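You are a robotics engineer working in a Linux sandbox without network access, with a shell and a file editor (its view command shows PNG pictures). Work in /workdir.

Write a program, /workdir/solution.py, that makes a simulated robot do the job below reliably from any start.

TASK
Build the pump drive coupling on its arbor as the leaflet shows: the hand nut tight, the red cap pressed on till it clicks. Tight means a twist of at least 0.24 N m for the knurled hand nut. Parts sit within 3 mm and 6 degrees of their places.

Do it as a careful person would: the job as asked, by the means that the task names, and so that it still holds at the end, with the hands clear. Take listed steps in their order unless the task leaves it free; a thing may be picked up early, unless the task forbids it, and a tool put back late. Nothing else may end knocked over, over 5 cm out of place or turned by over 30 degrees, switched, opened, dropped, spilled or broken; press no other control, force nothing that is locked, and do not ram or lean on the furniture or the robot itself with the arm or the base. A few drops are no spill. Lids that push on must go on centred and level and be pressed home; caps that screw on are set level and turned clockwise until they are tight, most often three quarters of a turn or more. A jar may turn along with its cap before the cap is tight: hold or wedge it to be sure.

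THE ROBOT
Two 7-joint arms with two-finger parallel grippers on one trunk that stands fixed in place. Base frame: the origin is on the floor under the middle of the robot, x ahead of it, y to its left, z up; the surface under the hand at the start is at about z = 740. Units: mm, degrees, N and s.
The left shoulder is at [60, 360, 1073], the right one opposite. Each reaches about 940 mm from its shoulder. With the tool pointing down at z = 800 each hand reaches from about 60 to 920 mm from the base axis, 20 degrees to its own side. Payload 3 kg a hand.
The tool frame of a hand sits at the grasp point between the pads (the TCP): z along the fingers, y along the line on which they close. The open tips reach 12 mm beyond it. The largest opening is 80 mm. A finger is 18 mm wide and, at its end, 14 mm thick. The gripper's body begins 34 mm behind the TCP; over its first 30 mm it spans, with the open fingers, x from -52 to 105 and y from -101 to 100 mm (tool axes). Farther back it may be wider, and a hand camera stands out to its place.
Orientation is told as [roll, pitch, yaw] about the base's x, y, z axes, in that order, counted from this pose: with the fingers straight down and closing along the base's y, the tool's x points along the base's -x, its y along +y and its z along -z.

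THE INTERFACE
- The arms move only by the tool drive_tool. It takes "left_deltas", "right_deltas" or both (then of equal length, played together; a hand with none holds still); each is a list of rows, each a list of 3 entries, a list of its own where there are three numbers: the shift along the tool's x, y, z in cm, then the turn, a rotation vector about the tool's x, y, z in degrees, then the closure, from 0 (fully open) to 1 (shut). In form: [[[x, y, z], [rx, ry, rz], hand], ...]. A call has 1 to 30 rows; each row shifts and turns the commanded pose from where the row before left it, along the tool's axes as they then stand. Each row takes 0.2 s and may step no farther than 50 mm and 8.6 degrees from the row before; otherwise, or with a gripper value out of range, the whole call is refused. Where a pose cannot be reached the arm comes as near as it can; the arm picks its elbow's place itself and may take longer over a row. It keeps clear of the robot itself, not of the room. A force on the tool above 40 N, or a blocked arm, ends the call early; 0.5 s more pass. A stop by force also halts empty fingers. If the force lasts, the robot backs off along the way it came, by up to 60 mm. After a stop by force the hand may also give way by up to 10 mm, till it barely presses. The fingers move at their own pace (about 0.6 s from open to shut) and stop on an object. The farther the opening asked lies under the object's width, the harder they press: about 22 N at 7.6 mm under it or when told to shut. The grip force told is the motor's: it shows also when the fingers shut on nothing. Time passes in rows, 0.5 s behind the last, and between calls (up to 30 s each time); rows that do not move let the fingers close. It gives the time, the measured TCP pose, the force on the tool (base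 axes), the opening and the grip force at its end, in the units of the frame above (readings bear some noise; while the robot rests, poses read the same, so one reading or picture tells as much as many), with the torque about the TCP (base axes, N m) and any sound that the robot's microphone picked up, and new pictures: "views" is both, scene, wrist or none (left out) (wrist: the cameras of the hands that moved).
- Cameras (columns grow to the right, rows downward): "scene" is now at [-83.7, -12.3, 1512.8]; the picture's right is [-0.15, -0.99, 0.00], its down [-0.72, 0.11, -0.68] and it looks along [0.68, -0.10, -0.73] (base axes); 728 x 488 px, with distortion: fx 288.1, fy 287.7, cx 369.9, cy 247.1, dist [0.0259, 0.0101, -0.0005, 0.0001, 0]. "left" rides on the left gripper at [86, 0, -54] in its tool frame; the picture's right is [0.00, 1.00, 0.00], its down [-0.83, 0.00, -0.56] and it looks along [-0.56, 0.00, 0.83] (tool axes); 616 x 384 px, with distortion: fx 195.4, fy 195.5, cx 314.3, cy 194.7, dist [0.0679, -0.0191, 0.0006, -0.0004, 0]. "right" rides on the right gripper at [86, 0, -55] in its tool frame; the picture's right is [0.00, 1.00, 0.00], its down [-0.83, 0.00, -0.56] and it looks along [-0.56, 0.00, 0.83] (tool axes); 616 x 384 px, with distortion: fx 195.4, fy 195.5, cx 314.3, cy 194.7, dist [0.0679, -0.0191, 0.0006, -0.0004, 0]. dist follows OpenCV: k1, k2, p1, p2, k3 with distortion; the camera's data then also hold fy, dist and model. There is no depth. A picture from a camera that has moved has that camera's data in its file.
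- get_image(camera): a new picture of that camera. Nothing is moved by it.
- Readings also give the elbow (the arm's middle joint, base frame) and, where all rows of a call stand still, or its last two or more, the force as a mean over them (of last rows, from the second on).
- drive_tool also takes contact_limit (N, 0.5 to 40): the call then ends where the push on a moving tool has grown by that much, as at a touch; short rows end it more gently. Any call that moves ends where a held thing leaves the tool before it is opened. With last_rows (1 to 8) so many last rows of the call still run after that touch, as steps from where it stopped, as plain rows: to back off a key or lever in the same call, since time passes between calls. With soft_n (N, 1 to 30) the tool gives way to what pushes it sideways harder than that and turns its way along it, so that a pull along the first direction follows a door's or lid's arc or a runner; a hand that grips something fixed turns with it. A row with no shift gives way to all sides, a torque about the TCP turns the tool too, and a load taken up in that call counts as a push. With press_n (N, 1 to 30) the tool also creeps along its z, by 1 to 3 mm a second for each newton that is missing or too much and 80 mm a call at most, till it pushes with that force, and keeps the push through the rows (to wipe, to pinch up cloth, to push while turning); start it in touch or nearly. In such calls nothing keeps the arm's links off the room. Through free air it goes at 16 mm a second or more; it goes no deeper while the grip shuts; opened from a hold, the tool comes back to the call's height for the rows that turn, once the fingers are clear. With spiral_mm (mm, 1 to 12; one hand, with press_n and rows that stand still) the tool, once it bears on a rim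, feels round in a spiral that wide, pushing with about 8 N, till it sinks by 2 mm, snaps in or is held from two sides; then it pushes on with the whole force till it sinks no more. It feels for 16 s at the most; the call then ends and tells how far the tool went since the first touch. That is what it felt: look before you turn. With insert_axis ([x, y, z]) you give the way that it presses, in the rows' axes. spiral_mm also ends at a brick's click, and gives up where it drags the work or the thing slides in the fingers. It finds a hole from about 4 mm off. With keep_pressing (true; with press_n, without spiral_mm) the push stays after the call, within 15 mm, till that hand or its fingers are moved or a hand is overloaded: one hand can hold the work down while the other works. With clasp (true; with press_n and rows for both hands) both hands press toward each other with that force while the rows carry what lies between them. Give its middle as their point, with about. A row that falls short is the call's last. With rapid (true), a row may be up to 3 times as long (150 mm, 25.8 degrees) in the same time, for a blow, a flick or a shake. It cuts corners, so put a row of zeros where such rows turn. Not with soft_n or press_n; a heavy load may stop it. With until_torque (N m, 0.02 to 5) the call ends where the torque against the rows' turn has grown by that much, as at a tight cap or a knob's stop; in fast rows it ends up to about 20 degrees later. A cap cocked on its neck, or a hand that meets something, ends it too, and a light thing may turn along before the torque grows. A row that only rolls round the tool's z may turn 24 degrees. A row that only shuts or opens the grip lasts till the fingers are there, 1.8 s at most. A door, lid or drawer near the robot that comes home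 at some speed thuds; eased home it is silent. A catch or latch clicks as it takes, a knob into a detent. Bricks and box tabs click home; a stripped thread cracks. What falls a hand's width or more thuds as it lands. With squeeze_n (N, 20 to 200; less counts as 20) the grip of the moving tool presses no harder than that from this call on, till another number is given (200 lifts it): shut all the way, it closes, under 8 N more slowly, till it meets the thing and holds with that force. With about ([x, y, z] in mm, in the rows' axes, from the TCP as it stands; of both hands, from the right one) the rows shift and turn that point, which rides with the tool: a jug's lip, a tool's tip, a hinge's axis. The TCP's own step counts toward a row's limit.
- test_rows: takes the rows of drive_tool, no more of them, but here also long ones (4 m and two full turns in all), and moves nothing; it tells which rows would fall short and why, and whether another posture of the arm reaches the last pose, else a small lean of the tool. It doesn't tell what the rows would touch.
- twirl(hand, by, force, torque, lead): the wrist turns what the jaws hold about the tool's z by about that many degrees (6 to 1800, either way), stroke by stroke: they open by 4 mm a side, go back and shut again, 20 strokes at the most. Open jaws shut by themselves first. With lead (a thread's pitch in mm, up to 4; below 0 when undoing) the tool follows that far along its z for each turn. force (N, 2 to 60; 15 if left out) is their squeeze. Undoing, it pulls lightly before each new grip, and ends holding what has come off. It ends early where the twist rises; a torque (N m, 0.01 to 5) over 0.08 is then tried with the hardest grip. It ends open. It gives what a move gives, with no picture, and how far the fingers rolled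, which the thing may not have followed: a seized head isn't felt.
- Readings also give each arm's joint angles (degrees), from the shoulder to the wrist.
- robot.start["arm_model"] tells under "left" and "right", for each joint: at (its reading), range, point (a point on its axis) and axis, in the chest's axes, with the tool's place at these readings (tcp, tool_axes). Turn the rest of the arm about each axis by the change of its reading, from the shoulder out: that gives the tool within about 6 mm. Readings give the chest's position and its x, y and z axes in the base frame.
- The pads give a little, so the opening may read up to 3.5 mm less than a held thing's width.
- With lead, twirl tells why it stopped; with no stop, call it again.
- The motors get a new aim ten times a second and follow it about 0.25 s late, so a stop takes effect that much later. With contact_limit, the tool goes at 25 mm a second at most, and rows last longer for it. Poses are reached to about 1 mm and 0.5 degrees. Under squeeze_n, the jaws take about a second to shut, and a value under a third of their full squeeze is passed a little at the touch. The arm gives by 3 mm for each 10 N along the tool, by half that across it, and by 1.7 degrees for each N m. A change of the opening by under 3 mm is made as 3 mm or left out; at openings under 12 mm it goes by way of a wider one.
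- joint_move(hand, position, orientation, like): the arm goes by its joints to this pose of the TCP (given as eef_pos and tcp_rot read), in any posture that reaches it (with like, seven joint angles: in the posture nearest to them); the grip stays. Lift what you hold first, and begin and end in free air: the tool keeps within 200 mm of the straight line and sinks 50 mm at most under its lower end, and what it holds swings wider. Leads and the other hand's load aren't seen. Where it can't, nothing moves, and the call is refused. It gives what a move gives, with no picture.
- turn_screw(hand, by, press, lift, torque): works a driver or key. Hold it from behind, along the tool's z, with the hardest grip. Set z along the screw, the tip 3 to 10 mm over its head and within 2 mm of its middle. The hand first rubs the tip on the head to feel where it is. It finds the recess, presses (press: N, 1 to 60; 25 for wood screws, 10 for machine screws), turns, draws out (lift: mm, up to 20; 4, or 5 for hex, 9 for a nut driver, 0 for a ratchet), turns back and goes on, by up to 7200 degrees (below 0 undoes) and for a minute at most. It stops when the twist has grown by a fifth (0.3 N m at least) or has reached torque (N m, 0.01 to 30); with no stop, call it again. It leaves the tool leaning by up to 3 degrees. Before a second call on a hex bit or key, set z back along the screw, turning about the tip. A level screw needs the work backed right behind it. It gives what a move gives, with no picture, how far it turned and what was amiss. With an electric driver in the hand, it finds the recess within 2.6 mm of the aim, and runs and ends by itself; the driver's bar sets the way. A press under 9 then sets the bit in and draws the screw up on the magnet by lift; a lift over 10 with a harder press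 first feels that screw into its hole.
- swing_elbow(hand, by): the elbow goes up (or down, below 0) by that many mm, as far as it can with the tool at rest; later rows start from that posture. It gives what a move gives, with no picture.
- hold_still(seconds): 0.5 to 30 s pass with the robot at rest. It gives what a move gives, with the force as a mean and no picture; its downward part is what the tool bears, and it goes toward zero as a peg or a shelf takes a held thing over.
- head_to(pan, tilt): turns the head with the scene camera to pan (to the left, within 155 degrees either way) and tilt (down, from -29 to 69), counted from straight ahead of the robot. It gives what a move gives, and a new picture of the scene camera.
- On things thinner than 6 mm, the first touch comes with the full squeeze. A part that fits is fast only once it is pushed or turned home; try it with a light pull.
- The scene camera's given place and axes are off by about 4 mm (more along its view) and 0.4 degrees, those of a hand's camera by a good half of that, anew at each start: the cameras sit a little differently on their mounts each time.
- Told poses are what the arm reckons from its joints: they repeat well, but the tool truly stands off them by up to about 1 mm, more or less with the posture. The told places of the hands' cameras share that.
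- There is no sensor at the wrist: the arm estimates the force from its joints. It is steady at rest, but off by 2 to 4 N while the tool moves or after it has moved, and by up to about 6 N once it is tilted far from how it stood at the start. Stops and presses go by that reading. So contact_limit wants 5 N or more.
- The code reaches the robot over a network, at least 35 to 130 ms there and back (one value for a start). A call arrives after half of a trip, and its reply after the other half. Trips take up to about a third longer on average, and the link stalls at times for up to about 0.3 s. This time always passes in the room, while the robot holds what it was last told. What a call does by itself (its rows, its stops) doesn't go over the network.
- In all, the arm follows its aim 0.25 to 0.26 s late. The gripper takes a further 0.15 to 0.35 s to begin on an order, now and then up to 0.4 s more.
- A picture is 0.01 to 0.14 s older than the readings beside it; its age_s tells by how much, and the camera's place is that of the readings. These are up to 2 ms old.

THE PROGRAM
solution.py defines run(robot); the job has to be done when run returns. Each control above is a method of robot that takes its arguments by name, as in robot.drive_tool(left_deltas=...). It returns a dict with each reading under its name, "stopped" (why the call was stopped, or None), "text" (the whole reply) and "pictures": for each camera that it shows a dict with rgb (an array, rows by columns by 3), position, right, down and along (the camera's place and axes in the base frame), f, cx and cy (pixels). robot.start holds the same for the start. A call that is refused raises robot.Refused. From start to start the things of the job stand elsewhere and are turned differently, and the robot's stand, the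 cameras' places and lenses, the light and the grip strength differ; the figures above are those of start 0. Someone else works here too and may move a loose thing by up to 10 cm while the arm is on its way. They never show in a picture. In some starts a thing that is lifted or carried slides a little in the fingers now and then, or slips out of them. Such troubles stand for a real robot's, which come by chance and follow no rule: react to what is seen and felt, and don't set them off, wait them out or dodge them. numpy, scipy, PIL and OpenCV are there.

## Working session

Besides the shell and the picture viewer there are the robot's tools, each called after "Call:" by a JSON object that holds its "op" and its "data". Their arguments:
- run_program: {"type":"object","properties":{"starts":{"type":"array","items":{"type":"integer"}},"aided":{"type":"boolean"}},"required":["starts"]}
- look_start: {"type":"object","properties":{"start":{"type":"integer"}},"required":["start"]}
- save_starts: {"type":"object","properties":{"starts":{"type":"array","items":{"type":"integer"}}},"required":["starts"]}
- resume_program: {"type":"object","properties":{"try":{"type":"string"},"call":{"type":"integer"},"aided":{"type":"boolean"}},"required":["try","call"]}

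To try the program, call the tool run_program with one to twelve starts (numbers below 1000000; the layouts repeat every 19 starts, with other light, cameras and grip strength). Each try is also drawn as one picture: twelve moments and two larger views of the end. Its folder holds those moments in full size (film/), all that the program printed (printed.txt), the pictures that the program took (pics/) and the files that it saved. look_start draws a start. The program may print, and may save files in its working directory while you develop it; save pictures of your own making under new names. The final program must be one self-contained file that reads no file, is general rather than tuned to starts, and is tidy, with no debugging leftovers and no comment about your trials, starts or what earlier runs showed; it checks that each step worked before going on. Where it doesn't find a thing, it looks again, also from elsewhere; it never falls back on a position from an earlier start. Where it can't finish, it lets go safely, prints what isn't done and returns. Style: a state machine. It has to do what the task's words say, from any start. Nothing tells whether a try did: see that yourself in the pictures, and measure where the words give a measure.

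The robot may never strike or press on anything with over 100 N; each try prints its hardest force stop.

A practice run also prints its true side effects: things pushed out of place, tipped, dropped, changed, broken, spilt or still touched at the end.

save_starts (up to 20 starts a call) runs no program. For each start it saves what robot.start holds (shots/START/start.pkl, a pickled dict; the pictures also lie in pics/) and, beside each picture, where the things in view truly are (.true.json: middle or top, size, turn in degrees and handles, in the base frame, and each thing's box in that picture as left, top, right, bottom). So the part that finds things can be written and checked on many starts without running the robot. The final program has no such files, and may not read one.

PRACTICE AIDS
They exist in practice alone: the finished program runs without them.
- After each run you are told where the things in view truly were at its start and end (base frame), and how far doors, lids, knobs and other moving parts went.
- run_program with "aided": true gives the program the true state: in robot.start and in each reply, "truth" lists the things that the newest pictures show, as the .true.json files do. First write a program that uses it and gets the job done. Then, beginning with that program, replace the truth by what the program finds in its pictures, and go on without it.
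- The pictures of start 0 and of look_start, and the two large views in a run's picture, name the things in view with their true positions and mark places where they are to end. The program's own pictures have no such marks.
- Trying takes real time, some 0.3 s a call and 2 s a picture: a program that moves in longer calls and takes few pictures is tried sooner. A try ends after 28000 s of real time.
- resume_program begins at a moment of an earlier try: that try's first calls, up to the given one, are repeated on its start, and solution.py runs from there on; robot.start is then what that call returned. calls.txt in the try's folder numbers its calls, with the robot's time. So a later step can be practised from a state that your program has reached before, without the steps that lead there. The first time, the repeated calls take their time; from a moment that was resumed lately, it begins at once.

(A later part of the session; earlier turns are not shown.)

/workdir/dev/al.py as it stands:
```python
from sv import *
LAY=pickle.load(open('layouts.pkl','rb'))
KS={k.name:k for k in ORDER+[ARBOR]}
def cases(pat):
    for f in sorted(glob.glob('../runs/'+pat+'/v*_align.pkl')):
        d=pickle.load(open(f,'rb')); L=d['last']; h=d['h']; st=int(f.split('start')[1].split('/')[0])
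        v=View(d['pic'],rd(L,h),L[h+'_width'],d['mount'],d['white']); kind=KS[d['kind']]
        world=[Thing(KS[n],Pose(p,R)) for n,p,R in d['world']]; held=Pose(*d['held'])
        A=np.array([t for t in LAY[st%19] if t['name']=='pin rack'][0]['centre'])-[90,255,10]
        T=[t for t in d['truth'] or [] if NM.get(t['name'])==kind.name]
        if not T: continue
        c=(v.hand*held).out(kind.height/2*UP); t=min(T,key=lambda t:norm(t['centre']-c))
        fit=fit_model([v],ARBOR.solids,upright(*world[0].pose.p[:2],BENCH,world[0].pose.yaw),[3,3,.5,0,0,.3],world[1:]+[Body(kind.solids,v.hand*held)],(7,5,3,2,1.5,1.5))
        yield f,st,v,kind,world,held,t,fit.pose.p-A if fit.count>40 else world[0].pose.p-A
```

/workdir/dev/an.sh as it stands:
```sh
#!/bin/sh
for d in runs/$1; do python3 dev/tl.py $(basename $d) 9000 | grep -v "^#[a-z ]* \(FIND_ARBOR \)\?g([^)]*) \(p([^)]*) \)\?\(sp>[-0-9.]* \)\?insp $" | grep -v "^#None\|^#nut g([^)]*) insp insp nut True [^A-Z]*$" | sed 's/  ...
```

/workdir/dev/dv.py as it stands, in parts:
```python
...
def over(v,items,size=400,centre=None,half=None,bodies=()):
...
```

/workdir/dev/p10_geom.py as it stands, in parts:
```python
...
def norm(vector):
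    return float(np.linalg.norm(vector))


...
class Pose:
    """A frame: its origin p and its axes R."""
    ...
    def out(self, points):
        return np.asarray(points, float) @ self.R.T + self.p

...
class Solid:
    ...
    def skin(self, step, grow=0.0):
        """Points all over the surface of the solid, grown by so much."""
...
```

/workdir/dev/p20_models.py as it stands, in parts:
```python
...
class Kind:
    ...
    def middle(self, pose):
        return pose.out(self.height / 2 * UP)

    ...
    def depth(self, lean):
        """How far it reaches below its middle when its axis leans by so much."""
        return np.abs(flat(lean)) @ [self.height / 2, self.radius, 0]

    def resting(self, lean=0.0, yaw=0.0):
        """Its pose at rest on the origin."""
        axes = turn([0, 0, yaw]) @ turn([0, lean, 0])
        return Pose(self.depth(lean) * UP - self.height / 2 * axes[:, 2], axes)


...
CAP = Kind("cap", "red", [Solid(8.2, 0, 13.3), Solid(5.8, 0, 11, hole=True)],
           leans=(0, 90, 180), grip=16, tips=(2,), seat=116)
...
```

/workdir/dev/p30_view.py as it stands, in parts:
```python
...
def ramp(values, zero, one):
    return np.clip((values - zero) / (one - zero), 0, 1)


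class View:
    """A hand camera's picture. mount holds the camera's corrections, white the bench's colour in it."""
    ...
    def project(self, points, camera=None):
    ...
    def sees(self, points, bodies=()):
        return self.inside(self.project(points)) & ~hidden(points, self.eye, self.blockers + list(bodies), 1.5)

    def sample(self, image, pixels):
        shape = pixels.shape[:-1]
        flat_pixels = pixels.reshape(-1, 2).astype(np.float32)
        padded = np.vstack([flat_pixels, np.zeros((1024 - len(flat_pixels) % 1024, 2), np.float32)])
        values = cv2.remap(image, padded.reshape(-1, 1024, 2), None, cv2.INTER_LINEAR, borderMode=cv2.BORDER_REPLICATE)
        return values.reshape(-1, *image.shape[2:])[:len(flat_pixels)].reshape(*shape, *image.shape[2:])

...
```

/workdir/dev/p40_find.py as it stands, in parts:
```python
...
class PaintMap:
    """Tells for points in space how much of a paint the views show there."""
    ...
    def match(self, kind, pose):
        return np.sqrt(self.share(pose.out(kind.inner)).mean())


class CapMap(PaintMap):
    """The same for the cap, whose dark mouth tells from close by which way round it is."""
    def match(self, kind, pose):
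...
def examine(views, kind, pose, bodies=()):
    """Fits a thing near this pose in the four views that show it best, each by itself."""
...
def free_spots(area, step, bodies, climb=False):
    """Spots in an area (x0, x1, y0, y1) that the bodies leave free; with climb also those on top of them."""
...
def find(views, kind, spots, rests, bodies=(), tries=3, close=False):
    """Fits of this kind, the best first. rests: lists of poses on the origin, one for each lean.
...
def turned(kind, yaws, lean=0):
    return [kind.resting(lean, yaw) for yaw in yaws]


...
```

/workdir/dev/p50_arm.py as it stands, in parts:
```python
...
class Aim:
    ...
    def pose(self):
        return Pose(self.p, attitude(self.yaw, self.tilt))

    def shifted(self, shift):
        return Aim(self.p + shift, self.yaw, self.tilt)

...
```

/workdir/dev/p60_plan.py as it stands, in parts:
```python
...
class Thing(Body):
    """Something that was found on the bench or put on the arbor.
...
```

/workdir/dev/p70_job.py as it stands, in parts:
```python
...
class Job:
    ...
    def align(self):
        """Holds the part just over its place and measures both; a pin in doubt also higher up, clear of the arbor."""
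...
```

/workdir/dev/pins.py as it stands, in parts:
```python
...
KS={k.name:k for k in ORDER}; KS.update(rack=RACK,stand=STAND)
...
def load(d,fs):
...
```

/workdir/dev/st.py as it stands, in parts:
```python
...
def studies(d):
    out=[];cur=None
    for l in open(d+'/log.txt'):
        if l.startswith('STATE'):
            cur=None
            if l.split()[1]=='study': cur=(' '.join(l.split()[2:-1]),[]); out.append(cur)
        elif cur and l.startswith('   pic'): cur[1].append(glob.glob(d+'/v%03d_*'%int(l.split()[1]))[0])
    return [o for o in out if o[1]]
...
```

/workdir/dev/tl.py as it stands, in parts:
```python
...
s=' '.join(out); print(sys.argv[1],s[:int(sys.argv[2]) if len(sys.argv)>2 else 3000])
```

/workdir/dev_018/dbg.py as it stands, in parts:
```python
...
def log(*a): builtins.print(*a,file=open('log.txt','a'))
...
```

Call:
{"op": "run_program", "data": {"starts": [134,136], "aided": true}}

```text
start 134: the program ran to its end; ended at 1375 s after 615 calls; force stops 0; side effects: none; picture: runs/046_start134/film.png
truly, at the start (base frame, mm): drive pin middle [668.0, 287.0, 762.0], turned 124.0 degrees; coupling bush middle [602.0, -383.0, 757.0], turned 82.0 degrees; drive pin middle [727.0, 101.0, 762.0], turned 77.0 degrees; coupling bush middle [765.0, 42.0, 757.0], turned 19.0 degrees; drive pin middle [391.0, 250.0, 762.0], turned 34.0 degrees; coupling bush middle [596.0, -103.0, 757.0], turned 10.0 degrees; drive pin middle [797.0, 278.0, 762.0], turned -138.0 degrees; coupling bush middle [720.0, -79.0, 757.0], turned -109.0 degrees; square-bore drive hub middle [523.0, 192.0, 753.0], turned -150.0 degrees; spacer collar middle [514.0, -18.0, 745.0], turned -149.0 degrees; pump-side hub middle [713.0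, -210.0, 756.0], turned 161.0 degrees; thrust washer middle [487.0, -248.0, 754.0], turned -95.0 degrees; knurled hand nut middle [494.0, -135.0, 748.0], turned -141.0 degrees; thread guard cap middle [626.0, 216.0, 747.0], turned -179.0 degrees; washer stand middle [487.0, -248.0, 746.0], turned -95.0 degrees
truly, at the end (base frame, mm): coupling bush middle [609.0, 61.0, 793.0], turned 143.0 degrees; drive pin middle [661.0, 62.0, 788.0], turned -73.0 degrees; coupling bush middle [661.0, 9.0, 793.0], turned 98.0 degrees; drive pin middle [609.0, 62.0, 788.0], turned 106.0 degrees; coupling bush middle [661.0, 62.0, 793.0], turned 171.0 degrees; drive pin middle [609.0, 9.0, 788.0], turned -98.0 degrees; coupling bush middle [609.0, 9.0, 793.0], turned -61.0 degrees; square-bore drive hub middle [635.0, 36.0, 777.0], turned 180.0 degrees; pump-side hub middle [635.0, 35.0, 816.0], turned 91.0 degrees; thrust washer middle [635.0, 35.0, 834.0], turned 18.0 degrees; knurled hand nut middle [635.0, 35.0, 844.0], turned 119.0 degrees; thread guard cap middle [635.0, 35.0, 863.0], turned -99.0 degrees
The coupling is built.

start 136: the program ran to its end; ended at 2027 s after 866 calls; force stops 0; side effects: none; picture: runs/046_start136/film.png
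truly, at the start (base frame, mm): drive pin middle [632.0, 62.0, 762.0], turned -21.0 degrees; coupling bush middle [772.0, -165.0, 757.0], turned -131.0 degrees; drive pin middle [701.0, 61.0, 762.0], turned -102.0 degrees; coupling bush middle [708.0, -291.0, 757.0], turned 6.0 degrees; drive pin middle [574.0, 355.0, 762.0], turned 177.0 degrees; coupling bush middle [795.0, -344.0, 757.0], turned 18.0 degrees; drive pin middle [631.0, 100.0, 762.0], turned 66.0 degrees; coupling bush middle [791.0, -412.0, 757.0], turned -135.0 degrees; square-bore drive hub middle [524.0, 29.0, 753.0], turned 54.0 degrees; spacer collar middle [543.0, 244.0, 745.0], turned 135.0 degrees; pump-side hub middle [515.0, -211.0, 756.0], turned -157.0 degrees; thrust washer middle [702.0, -420.0, 754.0], turned -76.0 degrees; knurled hand nut middle [743.0, -228.0, 748.0], turned 120.0 degrees; thread guard cap middle [665.0, 132.0, 747.0], turned -151.0 degrees; pin rack middle [775.0, 190.0, 750.0], turned -90.0 degrees; washer stand middle [702.0, -420.0, 746.0], turned -76.0 degrees
truly, at the end (base frame, mm): drive pin middle [711.0, -92.0, 788.0], turned 156.0 degrees; coupling bush middle [659.0, -39.0, 793.0], turned -142.0 degrees; drive pin middle [711.0, -40.0, 788.0], turned 68.0 degrees; coupling bush middle [658.0, -91.0, 793.0], turned -135.0 degrees; drive pin middle [659.0, -39.0, 788.0], turned 114.0 degrees; coupling bush middle [711.0, -39.0, 793.0], turned -53.0 degrees; coupling bush middle [711.0, -92.0, 793.0], turned 91.0 degrees; square-bore drive hub middle [685.0, -65.0, 777.0], turned 89.0 degrees; pump-side hub middle [685.0, -65.0, 816.0], turned 179.0 degrees; thrust washer middle [685.0, -66.0, 834.0], turned 15.0 degrees; knurled hand nut middle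 [685.0, -65.0, 844.0], turned 174.0 degrees; thread guard cap middle [685.0, -65.0, 863.0], turned 170.0 degrees
The drive hub has slipped out of the fingers; looking for it.
The pin has slipped out of the fingers; looking for it.
The pin has slipped out of the fingers; looking for it.
The bush has slipped out of the fingers; looking for it.
The nut has slipped out of the fingers; looking for it.
The nut has slipped out of the fingers; looking for it.
The coupling is built.
```

```bash
cd /workdir; dev/an.sh '046*' 520; grep -n "FAR" -A1 runs/046*/log.txt | cut -c1-170; grep -h "  grasp.* \(7.5\|10\) sk" runs/046*/log.txt | cut -c1-130 | head -40
```

```text
046_start134 
#drive hub FIND_ARBOR g(l y-75 t49 c143) STAGE set down [408.68 83.1 768.36] -38.45 49.1 STUDY st(l0 0.79 e[-0.8 -0.2 -0.2] t0) g(l y-50 t45 c13) p(t45) insp 
#pin g(l y-65 t49 c148) STAGE set down [409.85 20.44 769.91] -44.14 48.9 g(l y-10 t15 c10) insp 
#pin STUDY st(l0 0.94 e[-0.8 -0.1 -0.5] t0) g(l y-65 t49 c144) STAGE set down [408.14 22.1 769.91] -44.14 49.3 g(l y-150 t15 c12) insp 
#pin g(l y-160 t15 c10) insp(z1.88 s0.75 n158 t[0.0]) 
#pin STUDY st(l0 0.96 e[-1.3 -0.1 -0.5] t0) g(r y90 t15 c9) insp 
#bush g(r y45 t49 c149) STAGE g(l y-130 t15 c11) insp 
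#bush g(l y-135 t49 c151) STAGE set down [407.84 22.39 763.28] -44.14 49.2 g(l y-140 t15 c16) insp 
#bush STUDY st(l0 0.94 e[-1.1 0.6 -0.5] t0) g(l y-90 t30 c10) p(t30) insp 
#bush STUDY st(l0 0.92 e[-0.2 -2.2 -0.5] t0) g(r y165 t45 c166) STAGE set down [407.66 38.79 773.37] 48.92 45.1 STUDY st(l0 0.93 e[-1.4 0.1 -0.5] t0) g(r y90 t30 c10) p(t30) insp 
#pump hub g(r y120 t49 c149) STAGE set down [408.17 39.37 768.58] 48.92 48.9 STUDY st(l0 0.81 e[-1.5 0.8 -0.5] t0) g(l y-110 t45 c11) p(t45) insp 
#nut g(r y75 t49 c145) STAGE set down [407.1 7.52 757.72] 46.64 49.1 STUDY st(l0 0.83 e[0.4 -1.9 -0.1] t0) g(r y90 t0 c2) insp insp nut True [-0.08 -0.26 96.36] 0.77 err [-0.6 -2.3 0.2] tilt 0 
#cap g(l y-110 t49 c158) STAGE set down [407.53 -7.98 757.95] -46.64 48.01 STUDY st(l0 0.91 e[-0.9 -1.7 -0.4] t0) g(l y-90 t0 c4) off [-0.4 -0.4 -4.] 4.37 insp 
046_start136 
#drive hub FIND_ARBOR g(l y-85 t49 c144) STAGE set down [438.1 -7.88 768.54] -44.22 48.9 STUDY st(l0 0.82 e[-1.7 0.4 -0.] t0) g(r y120 t45 c13) p(t45) drop RECOVER LOST SURVEY STUDY st(l0 0.81 e[0.9 0.1 0.] t0) g(r y140 t45 c14) p(t45) sp>9.5 insp 
#pin g(l y-45 t49 c148) STAGE set down [439.09 -8.85 769.] -44.22 49.1 g(r y120 t15 c13) insp 
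#pin g(l y-110 t49 c143) STAGE drop RECOVER LOST SURVEY s(0.57 e2 t90) T(pin [582, -3, 746] 90) g(r y90 t15 c14) drop RECOVER LOST SURVEY s(0.6 e1 t90) s(0.59 e2 t90) T(pin [390, -8, 746] 90) g(l y-110 t15 c17) insp 
#pin STUDY st(l90 0.68 e[-0.3 -0.6 -0.1] t90) g(r y0 t45 c17) p(t-45) insp 
#pin STUDY st(l90 0.65 e[1.7 -0.2 -0.1] t90) g(l y65 t45 c25) close(0.54 e[3.3, -1.3, -0.1]) p(t-45) sp>-1.0 insp 
#bush g(r y105 t49 c150) STAGE set down [439.32 9.07 763.66] 44.22 48.9 g(r y110 t15 c11) drop RECOVER LOST SURVEY g(r y110 t15 c10) sp>35.7 insp 
#bush g(r y65 t49 c144) STAGE set down [437.04 6.85 763.35] 44.22 48.9 g(r y130 t15 c13) insp 
#bush STUDY st(l0 0.96 e[1.6 -0.3 -0.5] t0) g(l y-90 t30 c11) p(t30) insp 
#pump hub g(r y65 t49 c148) STAGE set down [439.28 9.03 767.79] 44.22 49.0 STUDY st(l0 0.83 e[1.1 -0.9 0.1] t0) g(r y120 t45 c11) p(t45) insp 
#nut g(r y-85 t49 c149) STAGE drop RECOVER LOST SURVEY STUDY st(l0 0.86 e[1.1 -0.7 -0.1] t0) g(r y90 t0 c1) drop RECOVER LOST SURVEY STUDY st(l0 0.85 e[1.6 -0.1 -0.1] t0) g(r y80 t0 c1) insp insp nut True [0.35 -0.12 96.35] 0.73 err [1.8 -0.8 0.5] tilt 0 
#cap g(l y-110 t49 c146) STAGE set down [437.44 -7.24 755.9] -44.22 49.0 STUDY st(l90 0.59 e[-0.9 -0.5 1.2] t0) g(r y60 t45 c21) close(0.52 e[0.3, -1.3, 1.2]) p(t-45) sp>12.1 ih([0.06 0.34 -7.23] -0.18 0.57 68 err [-0.5 -1. -7.9] tilt 93) sp>4.5 ih([-0.03 0.1 -0.13] -0.13 0.55 69 err [-0.6 -1.1 -9.] tilt 91) sp>3.9 STAGE off [-1.22 3.6 0.28] 4.74 set down [462.52 2.2 766.19] 221.99 -29.54 STUDY st(l90 0.88 e[0.7 -0.4 0.2] t91) g(l y-49 t45 c21) p(t-45) ih([0.76 0.02 -10.63] 0.04 0.6 71 err [-1.5 -3. -11.8] tilt 6) 
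runs/046_start134/log.txt:304:  FAR [ 948.78 -412.31  763.58] 11.82 inf
runs/046_start134/log.txt:305:  FAR set [ 961.63 -413.67  756.75]
runs/046_start134/log.txt-306-STATE choose bush 573.0
--
runs/046_start136/log.txt:436:  FAR [ 949.01 -412.32  764.16] -1.66 inf
runs/046_start136/log.txt-437-  set down [439.32   9.07 763.66] 44.22 48.9
  grasp left [524.63 181.71 768.6 ] -75.0 49 o 62.0 tip 14 0.0 0 7.5 sk 0.0 cost 143.08 q3 20.9
  grasp left [395.41 239.35 769.66] -65.0 49 o 34.0 tip 15 0.0 0 10 sk 0.0 cost 147.99 q3 31.8
  grasp left [405.73  20.28 769.66] -65.0 49 o 34.0 tip 15 0.0 0 7.5 sk 0.0 cost 143.53 q3 6.3
  grasp right [ 611.08 -375.57  763.66] 45.0 49 o 45.0 tip 9 0.0 0 10 sk 0.0 cost 148.68 q3 25.6
  grasp left [711.38 -86.25 763.64] -135.0 49 o 45.0 tip 9 0.0 0 7.5 sk 0.0 cost 151.38 q3 14.2
  grasp right [ 949.1  -412.01  772.84] 165.0 45 o 45.0 tip 18 0.0 0 10 sk 0.0 cost 166.44 q3 7.7
  grasp right [ 705.12 -198.3   768.39] 120.0 49 o 62.0 tip 14 0.0 0 10 sk 0.0 cost 148.61 q3 16.3
  grasp right [ 496.11 -126.62  758.68] 75.0 49 o 57.0 tip 4 0.0 0 7.5 sk 0.0 cost 145.0 q3 12.7
  grasp left [612.02 209.6  756.65] -110.0 49 o 48.0 tip 2 0.0 -11 7.5 sk 0.0 cost 158.23 q3 11.5
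  grasp left [524.13  18.87 768.61] -85.0 49 o 62.0 tip 14 0.0 0 7.5 sk 0.0 cost 143.62 q3 14.5
  grasp left [581.91 346.5  769.67] -45.0 49 o 34.0 tip 15 0.0 0 10 sk 0.0 cost 147.99 q3 38.0
  grasp left [627.94  91.14 769.65] -110.0 49 o 34.0 tip 15 0.0 0 7.5 sk 0.0 cost 143.4 q3 7.8
  grasp right [ 705.56 -279.38  763.68] 105.0 49 o 45.0 tip 9 0.0 0 10 sk 0.0 cost 149.8 q3 3.5
  grasp right [434.42   9.59 763.67] 65.0 49 o 45.0 tip 9 0.0 0 7.5 sk 0.0 cost 144.42 q3 1.3
  grasp right [ 517.52 -199.85  768.47] 65.0 49 o 62.0 tip 14 0.0 0 10 sk 0.0 cost 148.09 q3 5.8
  grasp right [ 744.65 -238.2   758.62] -85.0 49 o 57.0 tip 4 0.0 0 7.5 sk 0.0 cost 148.88 q3 18.0
  grasp left [662.52 121.76 756.67] -110.0 49 o 38.0 tip 2 0.0 0 7.5 sk 0.0 cost 146.16 q3 -5.3
```

```bash
cd /workdir; python3 dev/tl.py 046_start136 9000 | tail -1 | cut -c380-; cd dev; cat > r136.py <<'E'
from se import *
import st as ST
d='../runs/046_start136'
S=[s for s in ST.studies(d) if s[0]=='cap']
als={}
for f in sorted(glob.glob(d+'/v*align.pkl')): W=pickle.load(open(f,'rb')); als[W['h']]=W
def V(f):
    D=pickle.load(open(f,'rb')); h=D['h']
    return View(D['pic'],rd(D['last'],h),D['last'][h+'_width'],als[h]['mount'],als[h]['white']),D['truth']
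world=[Thing(KS[n],Pose(p,R),margin=1) for n,p,R in W['world']]
vs,T=zip(*[V(f) for f in S[0][1]]); t=[t for t in T[0] if t['name']=='thread guard cap'][0]; print(t)
c=np.array(t['centre']); pm=CapMap(vs,'red',world); ims=[]
for lean in (0,180):
    fit=examine(vs,CAP,CAP.resting(lean).shifted([c[0],c[1],740]),world)
    print(lean,CAP.middle(fit.pose)-c,fit.support,fit.count,pm.match(CAP,fit.pose),PaintMap.match(pm,CAP,fit.pose))
fit=examine(vs,CAP,CAP.resting(0).shifted([c[0],c[1],740]),world)
for v in vs:
    print(v.eye,CapMap([v],'red',world).match(CAP,fit.pose),examine([v],CAP,fit.pose,world).support)
    ims.append(over(v,[],260,v.project(c),22,world))
cv2.imwrite('/tmp/a.png',np.hstack(ims)[...,::-1])
rests=[turned(CAP,range(0,180,15) if lean==90 else [0],lean) for lean in CAP.leans]
for x in find(vs,CAP,free_spots((c[0]-30,c[0]+30,c[1]-30,c[1]+30),3,world,True),rests,world,4,True): print(CAP.middle(x.pose)-c,x.pose.R[:,2],x.support,x.count)
E
python3 r136.py
```

```text
{'name': 'thread guard cap', 'centre': [430.0, 0.0, 747.0], 'size': [16.0, 17.0, 14.0], 'yaw': -86.0, 'tilt': 0, 'foot_top_z': [740.0, 754.0]}
0 [-1.16  0.05 -0.35] 0.9274193346500397 124 0.6483810684699615 0.9975093361076329
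180 [-1.18 -0.01 -0.35] 0.7447916716337204 192 0.2739410014285587 0.9975093361076329
[526.6  -95.31 913.52] 0.9901475429766743 0.9354838728904724
[524.72  97.61 913.63] 0.9901475429766743 0.9677419066429138
[331.6   95.52 913.73] 0.9901475429766743 0.9354838728904724
[333.48 -97.3  913.73] 0.6435959029348383 0.8387096524238586
[-1.27 -0.17  1.19] [0.7  0.71 0.  ] 0.6856773067719892 144
```

View /tmp/a.png

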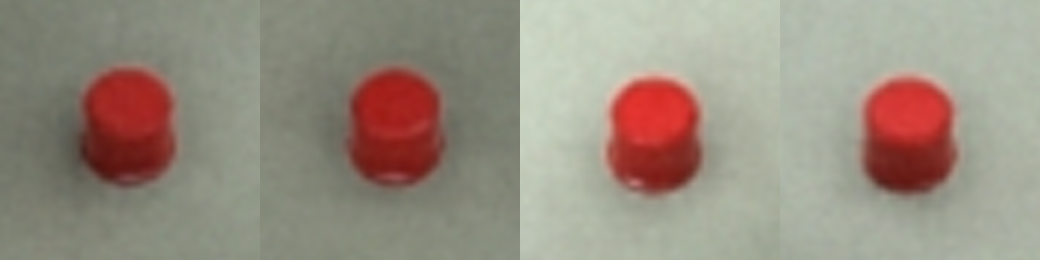

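```bash
cd /workdir/dev; cat > c4.py <<'E'
from st import *
R=[]
for d in sorted(glob.glob('../runs/0[2-4]*')):
    if not os.path.exists(d+'/log.txt'): continue
    for name,fs in studies(d):
        if name!='cap': continue
        try: vs,A,B,loose=load(d,fs)
        except Exception as e: continue
        T=[b.t for b in B+loose if getattr(b,'kind',0) is CAP and hasattr(b,'t')]
        if not T: continue
        t=T[0]; c=np.array(t['centre']); out=[]
        B=[b for b in B if getattr(b,'kind',0) is not CAP]
        lean=90*round(t['tilt']/90)
        fit=max((examine(vs,CAP,CAP.resting(lean,y).shifted([c[0],c[1],c[2]-CAP.depth(lean)]),B) for y in (range(0,360,20) if lean==90 else [0])),key=lambda f:f.merit)
        for v in vs:
            way=v.eye-c
            if norm(way)>240 or not v.sees(c[None],B)[0]: continue
            red,green,blue=cv2.split(np.log((v.smooth+4)/(v.white+4)).astype(np.float32)); warm=red-green
            pit=cv2.morphologyEx(red,cv2.MORPH_BLACKHAT,np.ones((11,11),np.uint8))*cv2.erode(ramp(warm,0.4,0.7),np.ones((5,5)))
            body=fit.pose.out(CAP.solids[0].skin(2,-1.5))
            out.append(f"{v.sample(pit.astype(np.float32),v.project(body)).max():.2f}"+(f"({-fit.pose.R[:,2]@way/norm(way):+.1f})" if lean==90 else ''))
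        print(d[8:],t['tilt'],round(fit.support,2),' '.join(out),flush=True)
E
python3 c4.py
```

```text
029_start10 180 0.81 0.96 0.59 0.73 0.94
029_start10 91 0.84 0.81(+0.6) 0.11(-0.1) 0.07(-0.6) 0.02(+0.1)
029_start12 180 0.78 0.83 0.69 0.69 0.91
029_start12 91 0.88 0.97(-0.6) 0.13(+0.0) 0.10(+0.6) 0.03(+0.0)
029_start12 91 0.89 1.13(-0.6) 0.13(-0.0) 0.08(+0.6) 0.02(+0.0)
029_start3 91 0.84 0.04(-0.0) 0.03(+0.6) 0.14(+0.0) 1.25(-0.6)
034_start23 0 0.93 0.16 0.09 0.23 0.24
034_start28 180 0.79 0.85 0.71 0.67 0.84
034_start28 90 0.88 0.94(-0.6) 0.02(+0.0) 0.03(+0.6) 0.15(+0.0)
034_start33 0 0.81 0.06 0.06 0.08 0.24
035_start57 0 0.95 0.16 0.12 0.08 0.23
041_start98 0 0.91 0.17 0.13 0.16 0.28
044_start123 0 1.0 0.05 0.13
046_start134 0 0.93 0.24 0.30 0.12 0.04
046_start136 0 0.93 0.19 0.10 0.24 0.36
046_start136 91 0.83 0.87(-0.6) 0.20(+0.1) 0.12(+0.7) 0.02(+0.1)
```

```bash
cd /workdir; ls; ls dev; cat mk.sh; grep -n "dark red" -r dev/p*.py; wc -l dev/p*.py
```

```text
__pycache__
dev
dev_018
dev_old
mk.sh
pics
runs
shots
solution.py
start0
summ.py
summ2.py
al.py
an.sh
c1.py
c2.py
c3.py
c4.py
cs.py
dbg.py
dims.py
dv.py
e1.py
e2.py
e3.py
e4.py
ed.py
ev.py
ev2.py
fs.py
fs2.py
g1.py
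g2.py
geo.py
i1.py
k1.py
k2.py
layouts.pkl
lib0.py
meas0.py
mont.py
mounts.pkl
mounts2.pkl
p00_head.py
p10_geom.py
p20_models.py
p30_view.py
p40_find.py
p50_arm.py
p60_plan.py
p70_job.py
pins.py
r136.py
r91.py
r94.py
rep.py
rod.py
rod2.py
se.py
se2.py
se3.py
st.py
sv.py
t1.py
t10.py
t11.py
t12.py
t13.py
t14.py
t15.py
t16.py
t17.py
t2.py
t3.py
t5.py
t6.py
t7.py
t8.py
t9.py
tl.py
truth.py
v1.py
v2.py
v3.py
w1.py
x1.py
x10.py
x2.py
x3.py
x3b.py
x4.py
x5.py
x6.py
x7.py
x8.py
x9.py
xlib.py
y1.py
#!/bin/sh
# ./mk.sh        development build;  ./mk.sh final   clean build;  ./mk.sh xN   experiment
cd /workdir
case "$1" in
final) cat dev/p[0-9][0-9]_*.py | grep -v '# DBG' > solution.py;;
"") cat dev/p[0-9][0-9]_*.py dev/dbg.py > solution.py;;
*) cat dev/p[0-9][0-9]_*.py dev/dbg.py dev/$1.py > solution.py;;
esac
python3 -m py_compile solution.py
dev/p30_view.py:75:                "dark red": ramp(pit, 0.2, 0.4) * cv2.erode(ramp(warm, 0.4, 0.7), np.ones((5, 5))),
dev/p40_find.py:44:                dark = view.sample(view.paint("dark red"), view.project(body)).max() > 0.5
   12 dev/p00_head.py
  233 dev/p10_geom.py
   97 dev/p20_models.py
  186 dev/p30_view.py
  271 dev/p40_find.py
  210 dev/p50_arm.py
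  250 dev/p60_plan.py
  699 dev/p70_job.py
   37 dev/pins.py
 1995 total
```

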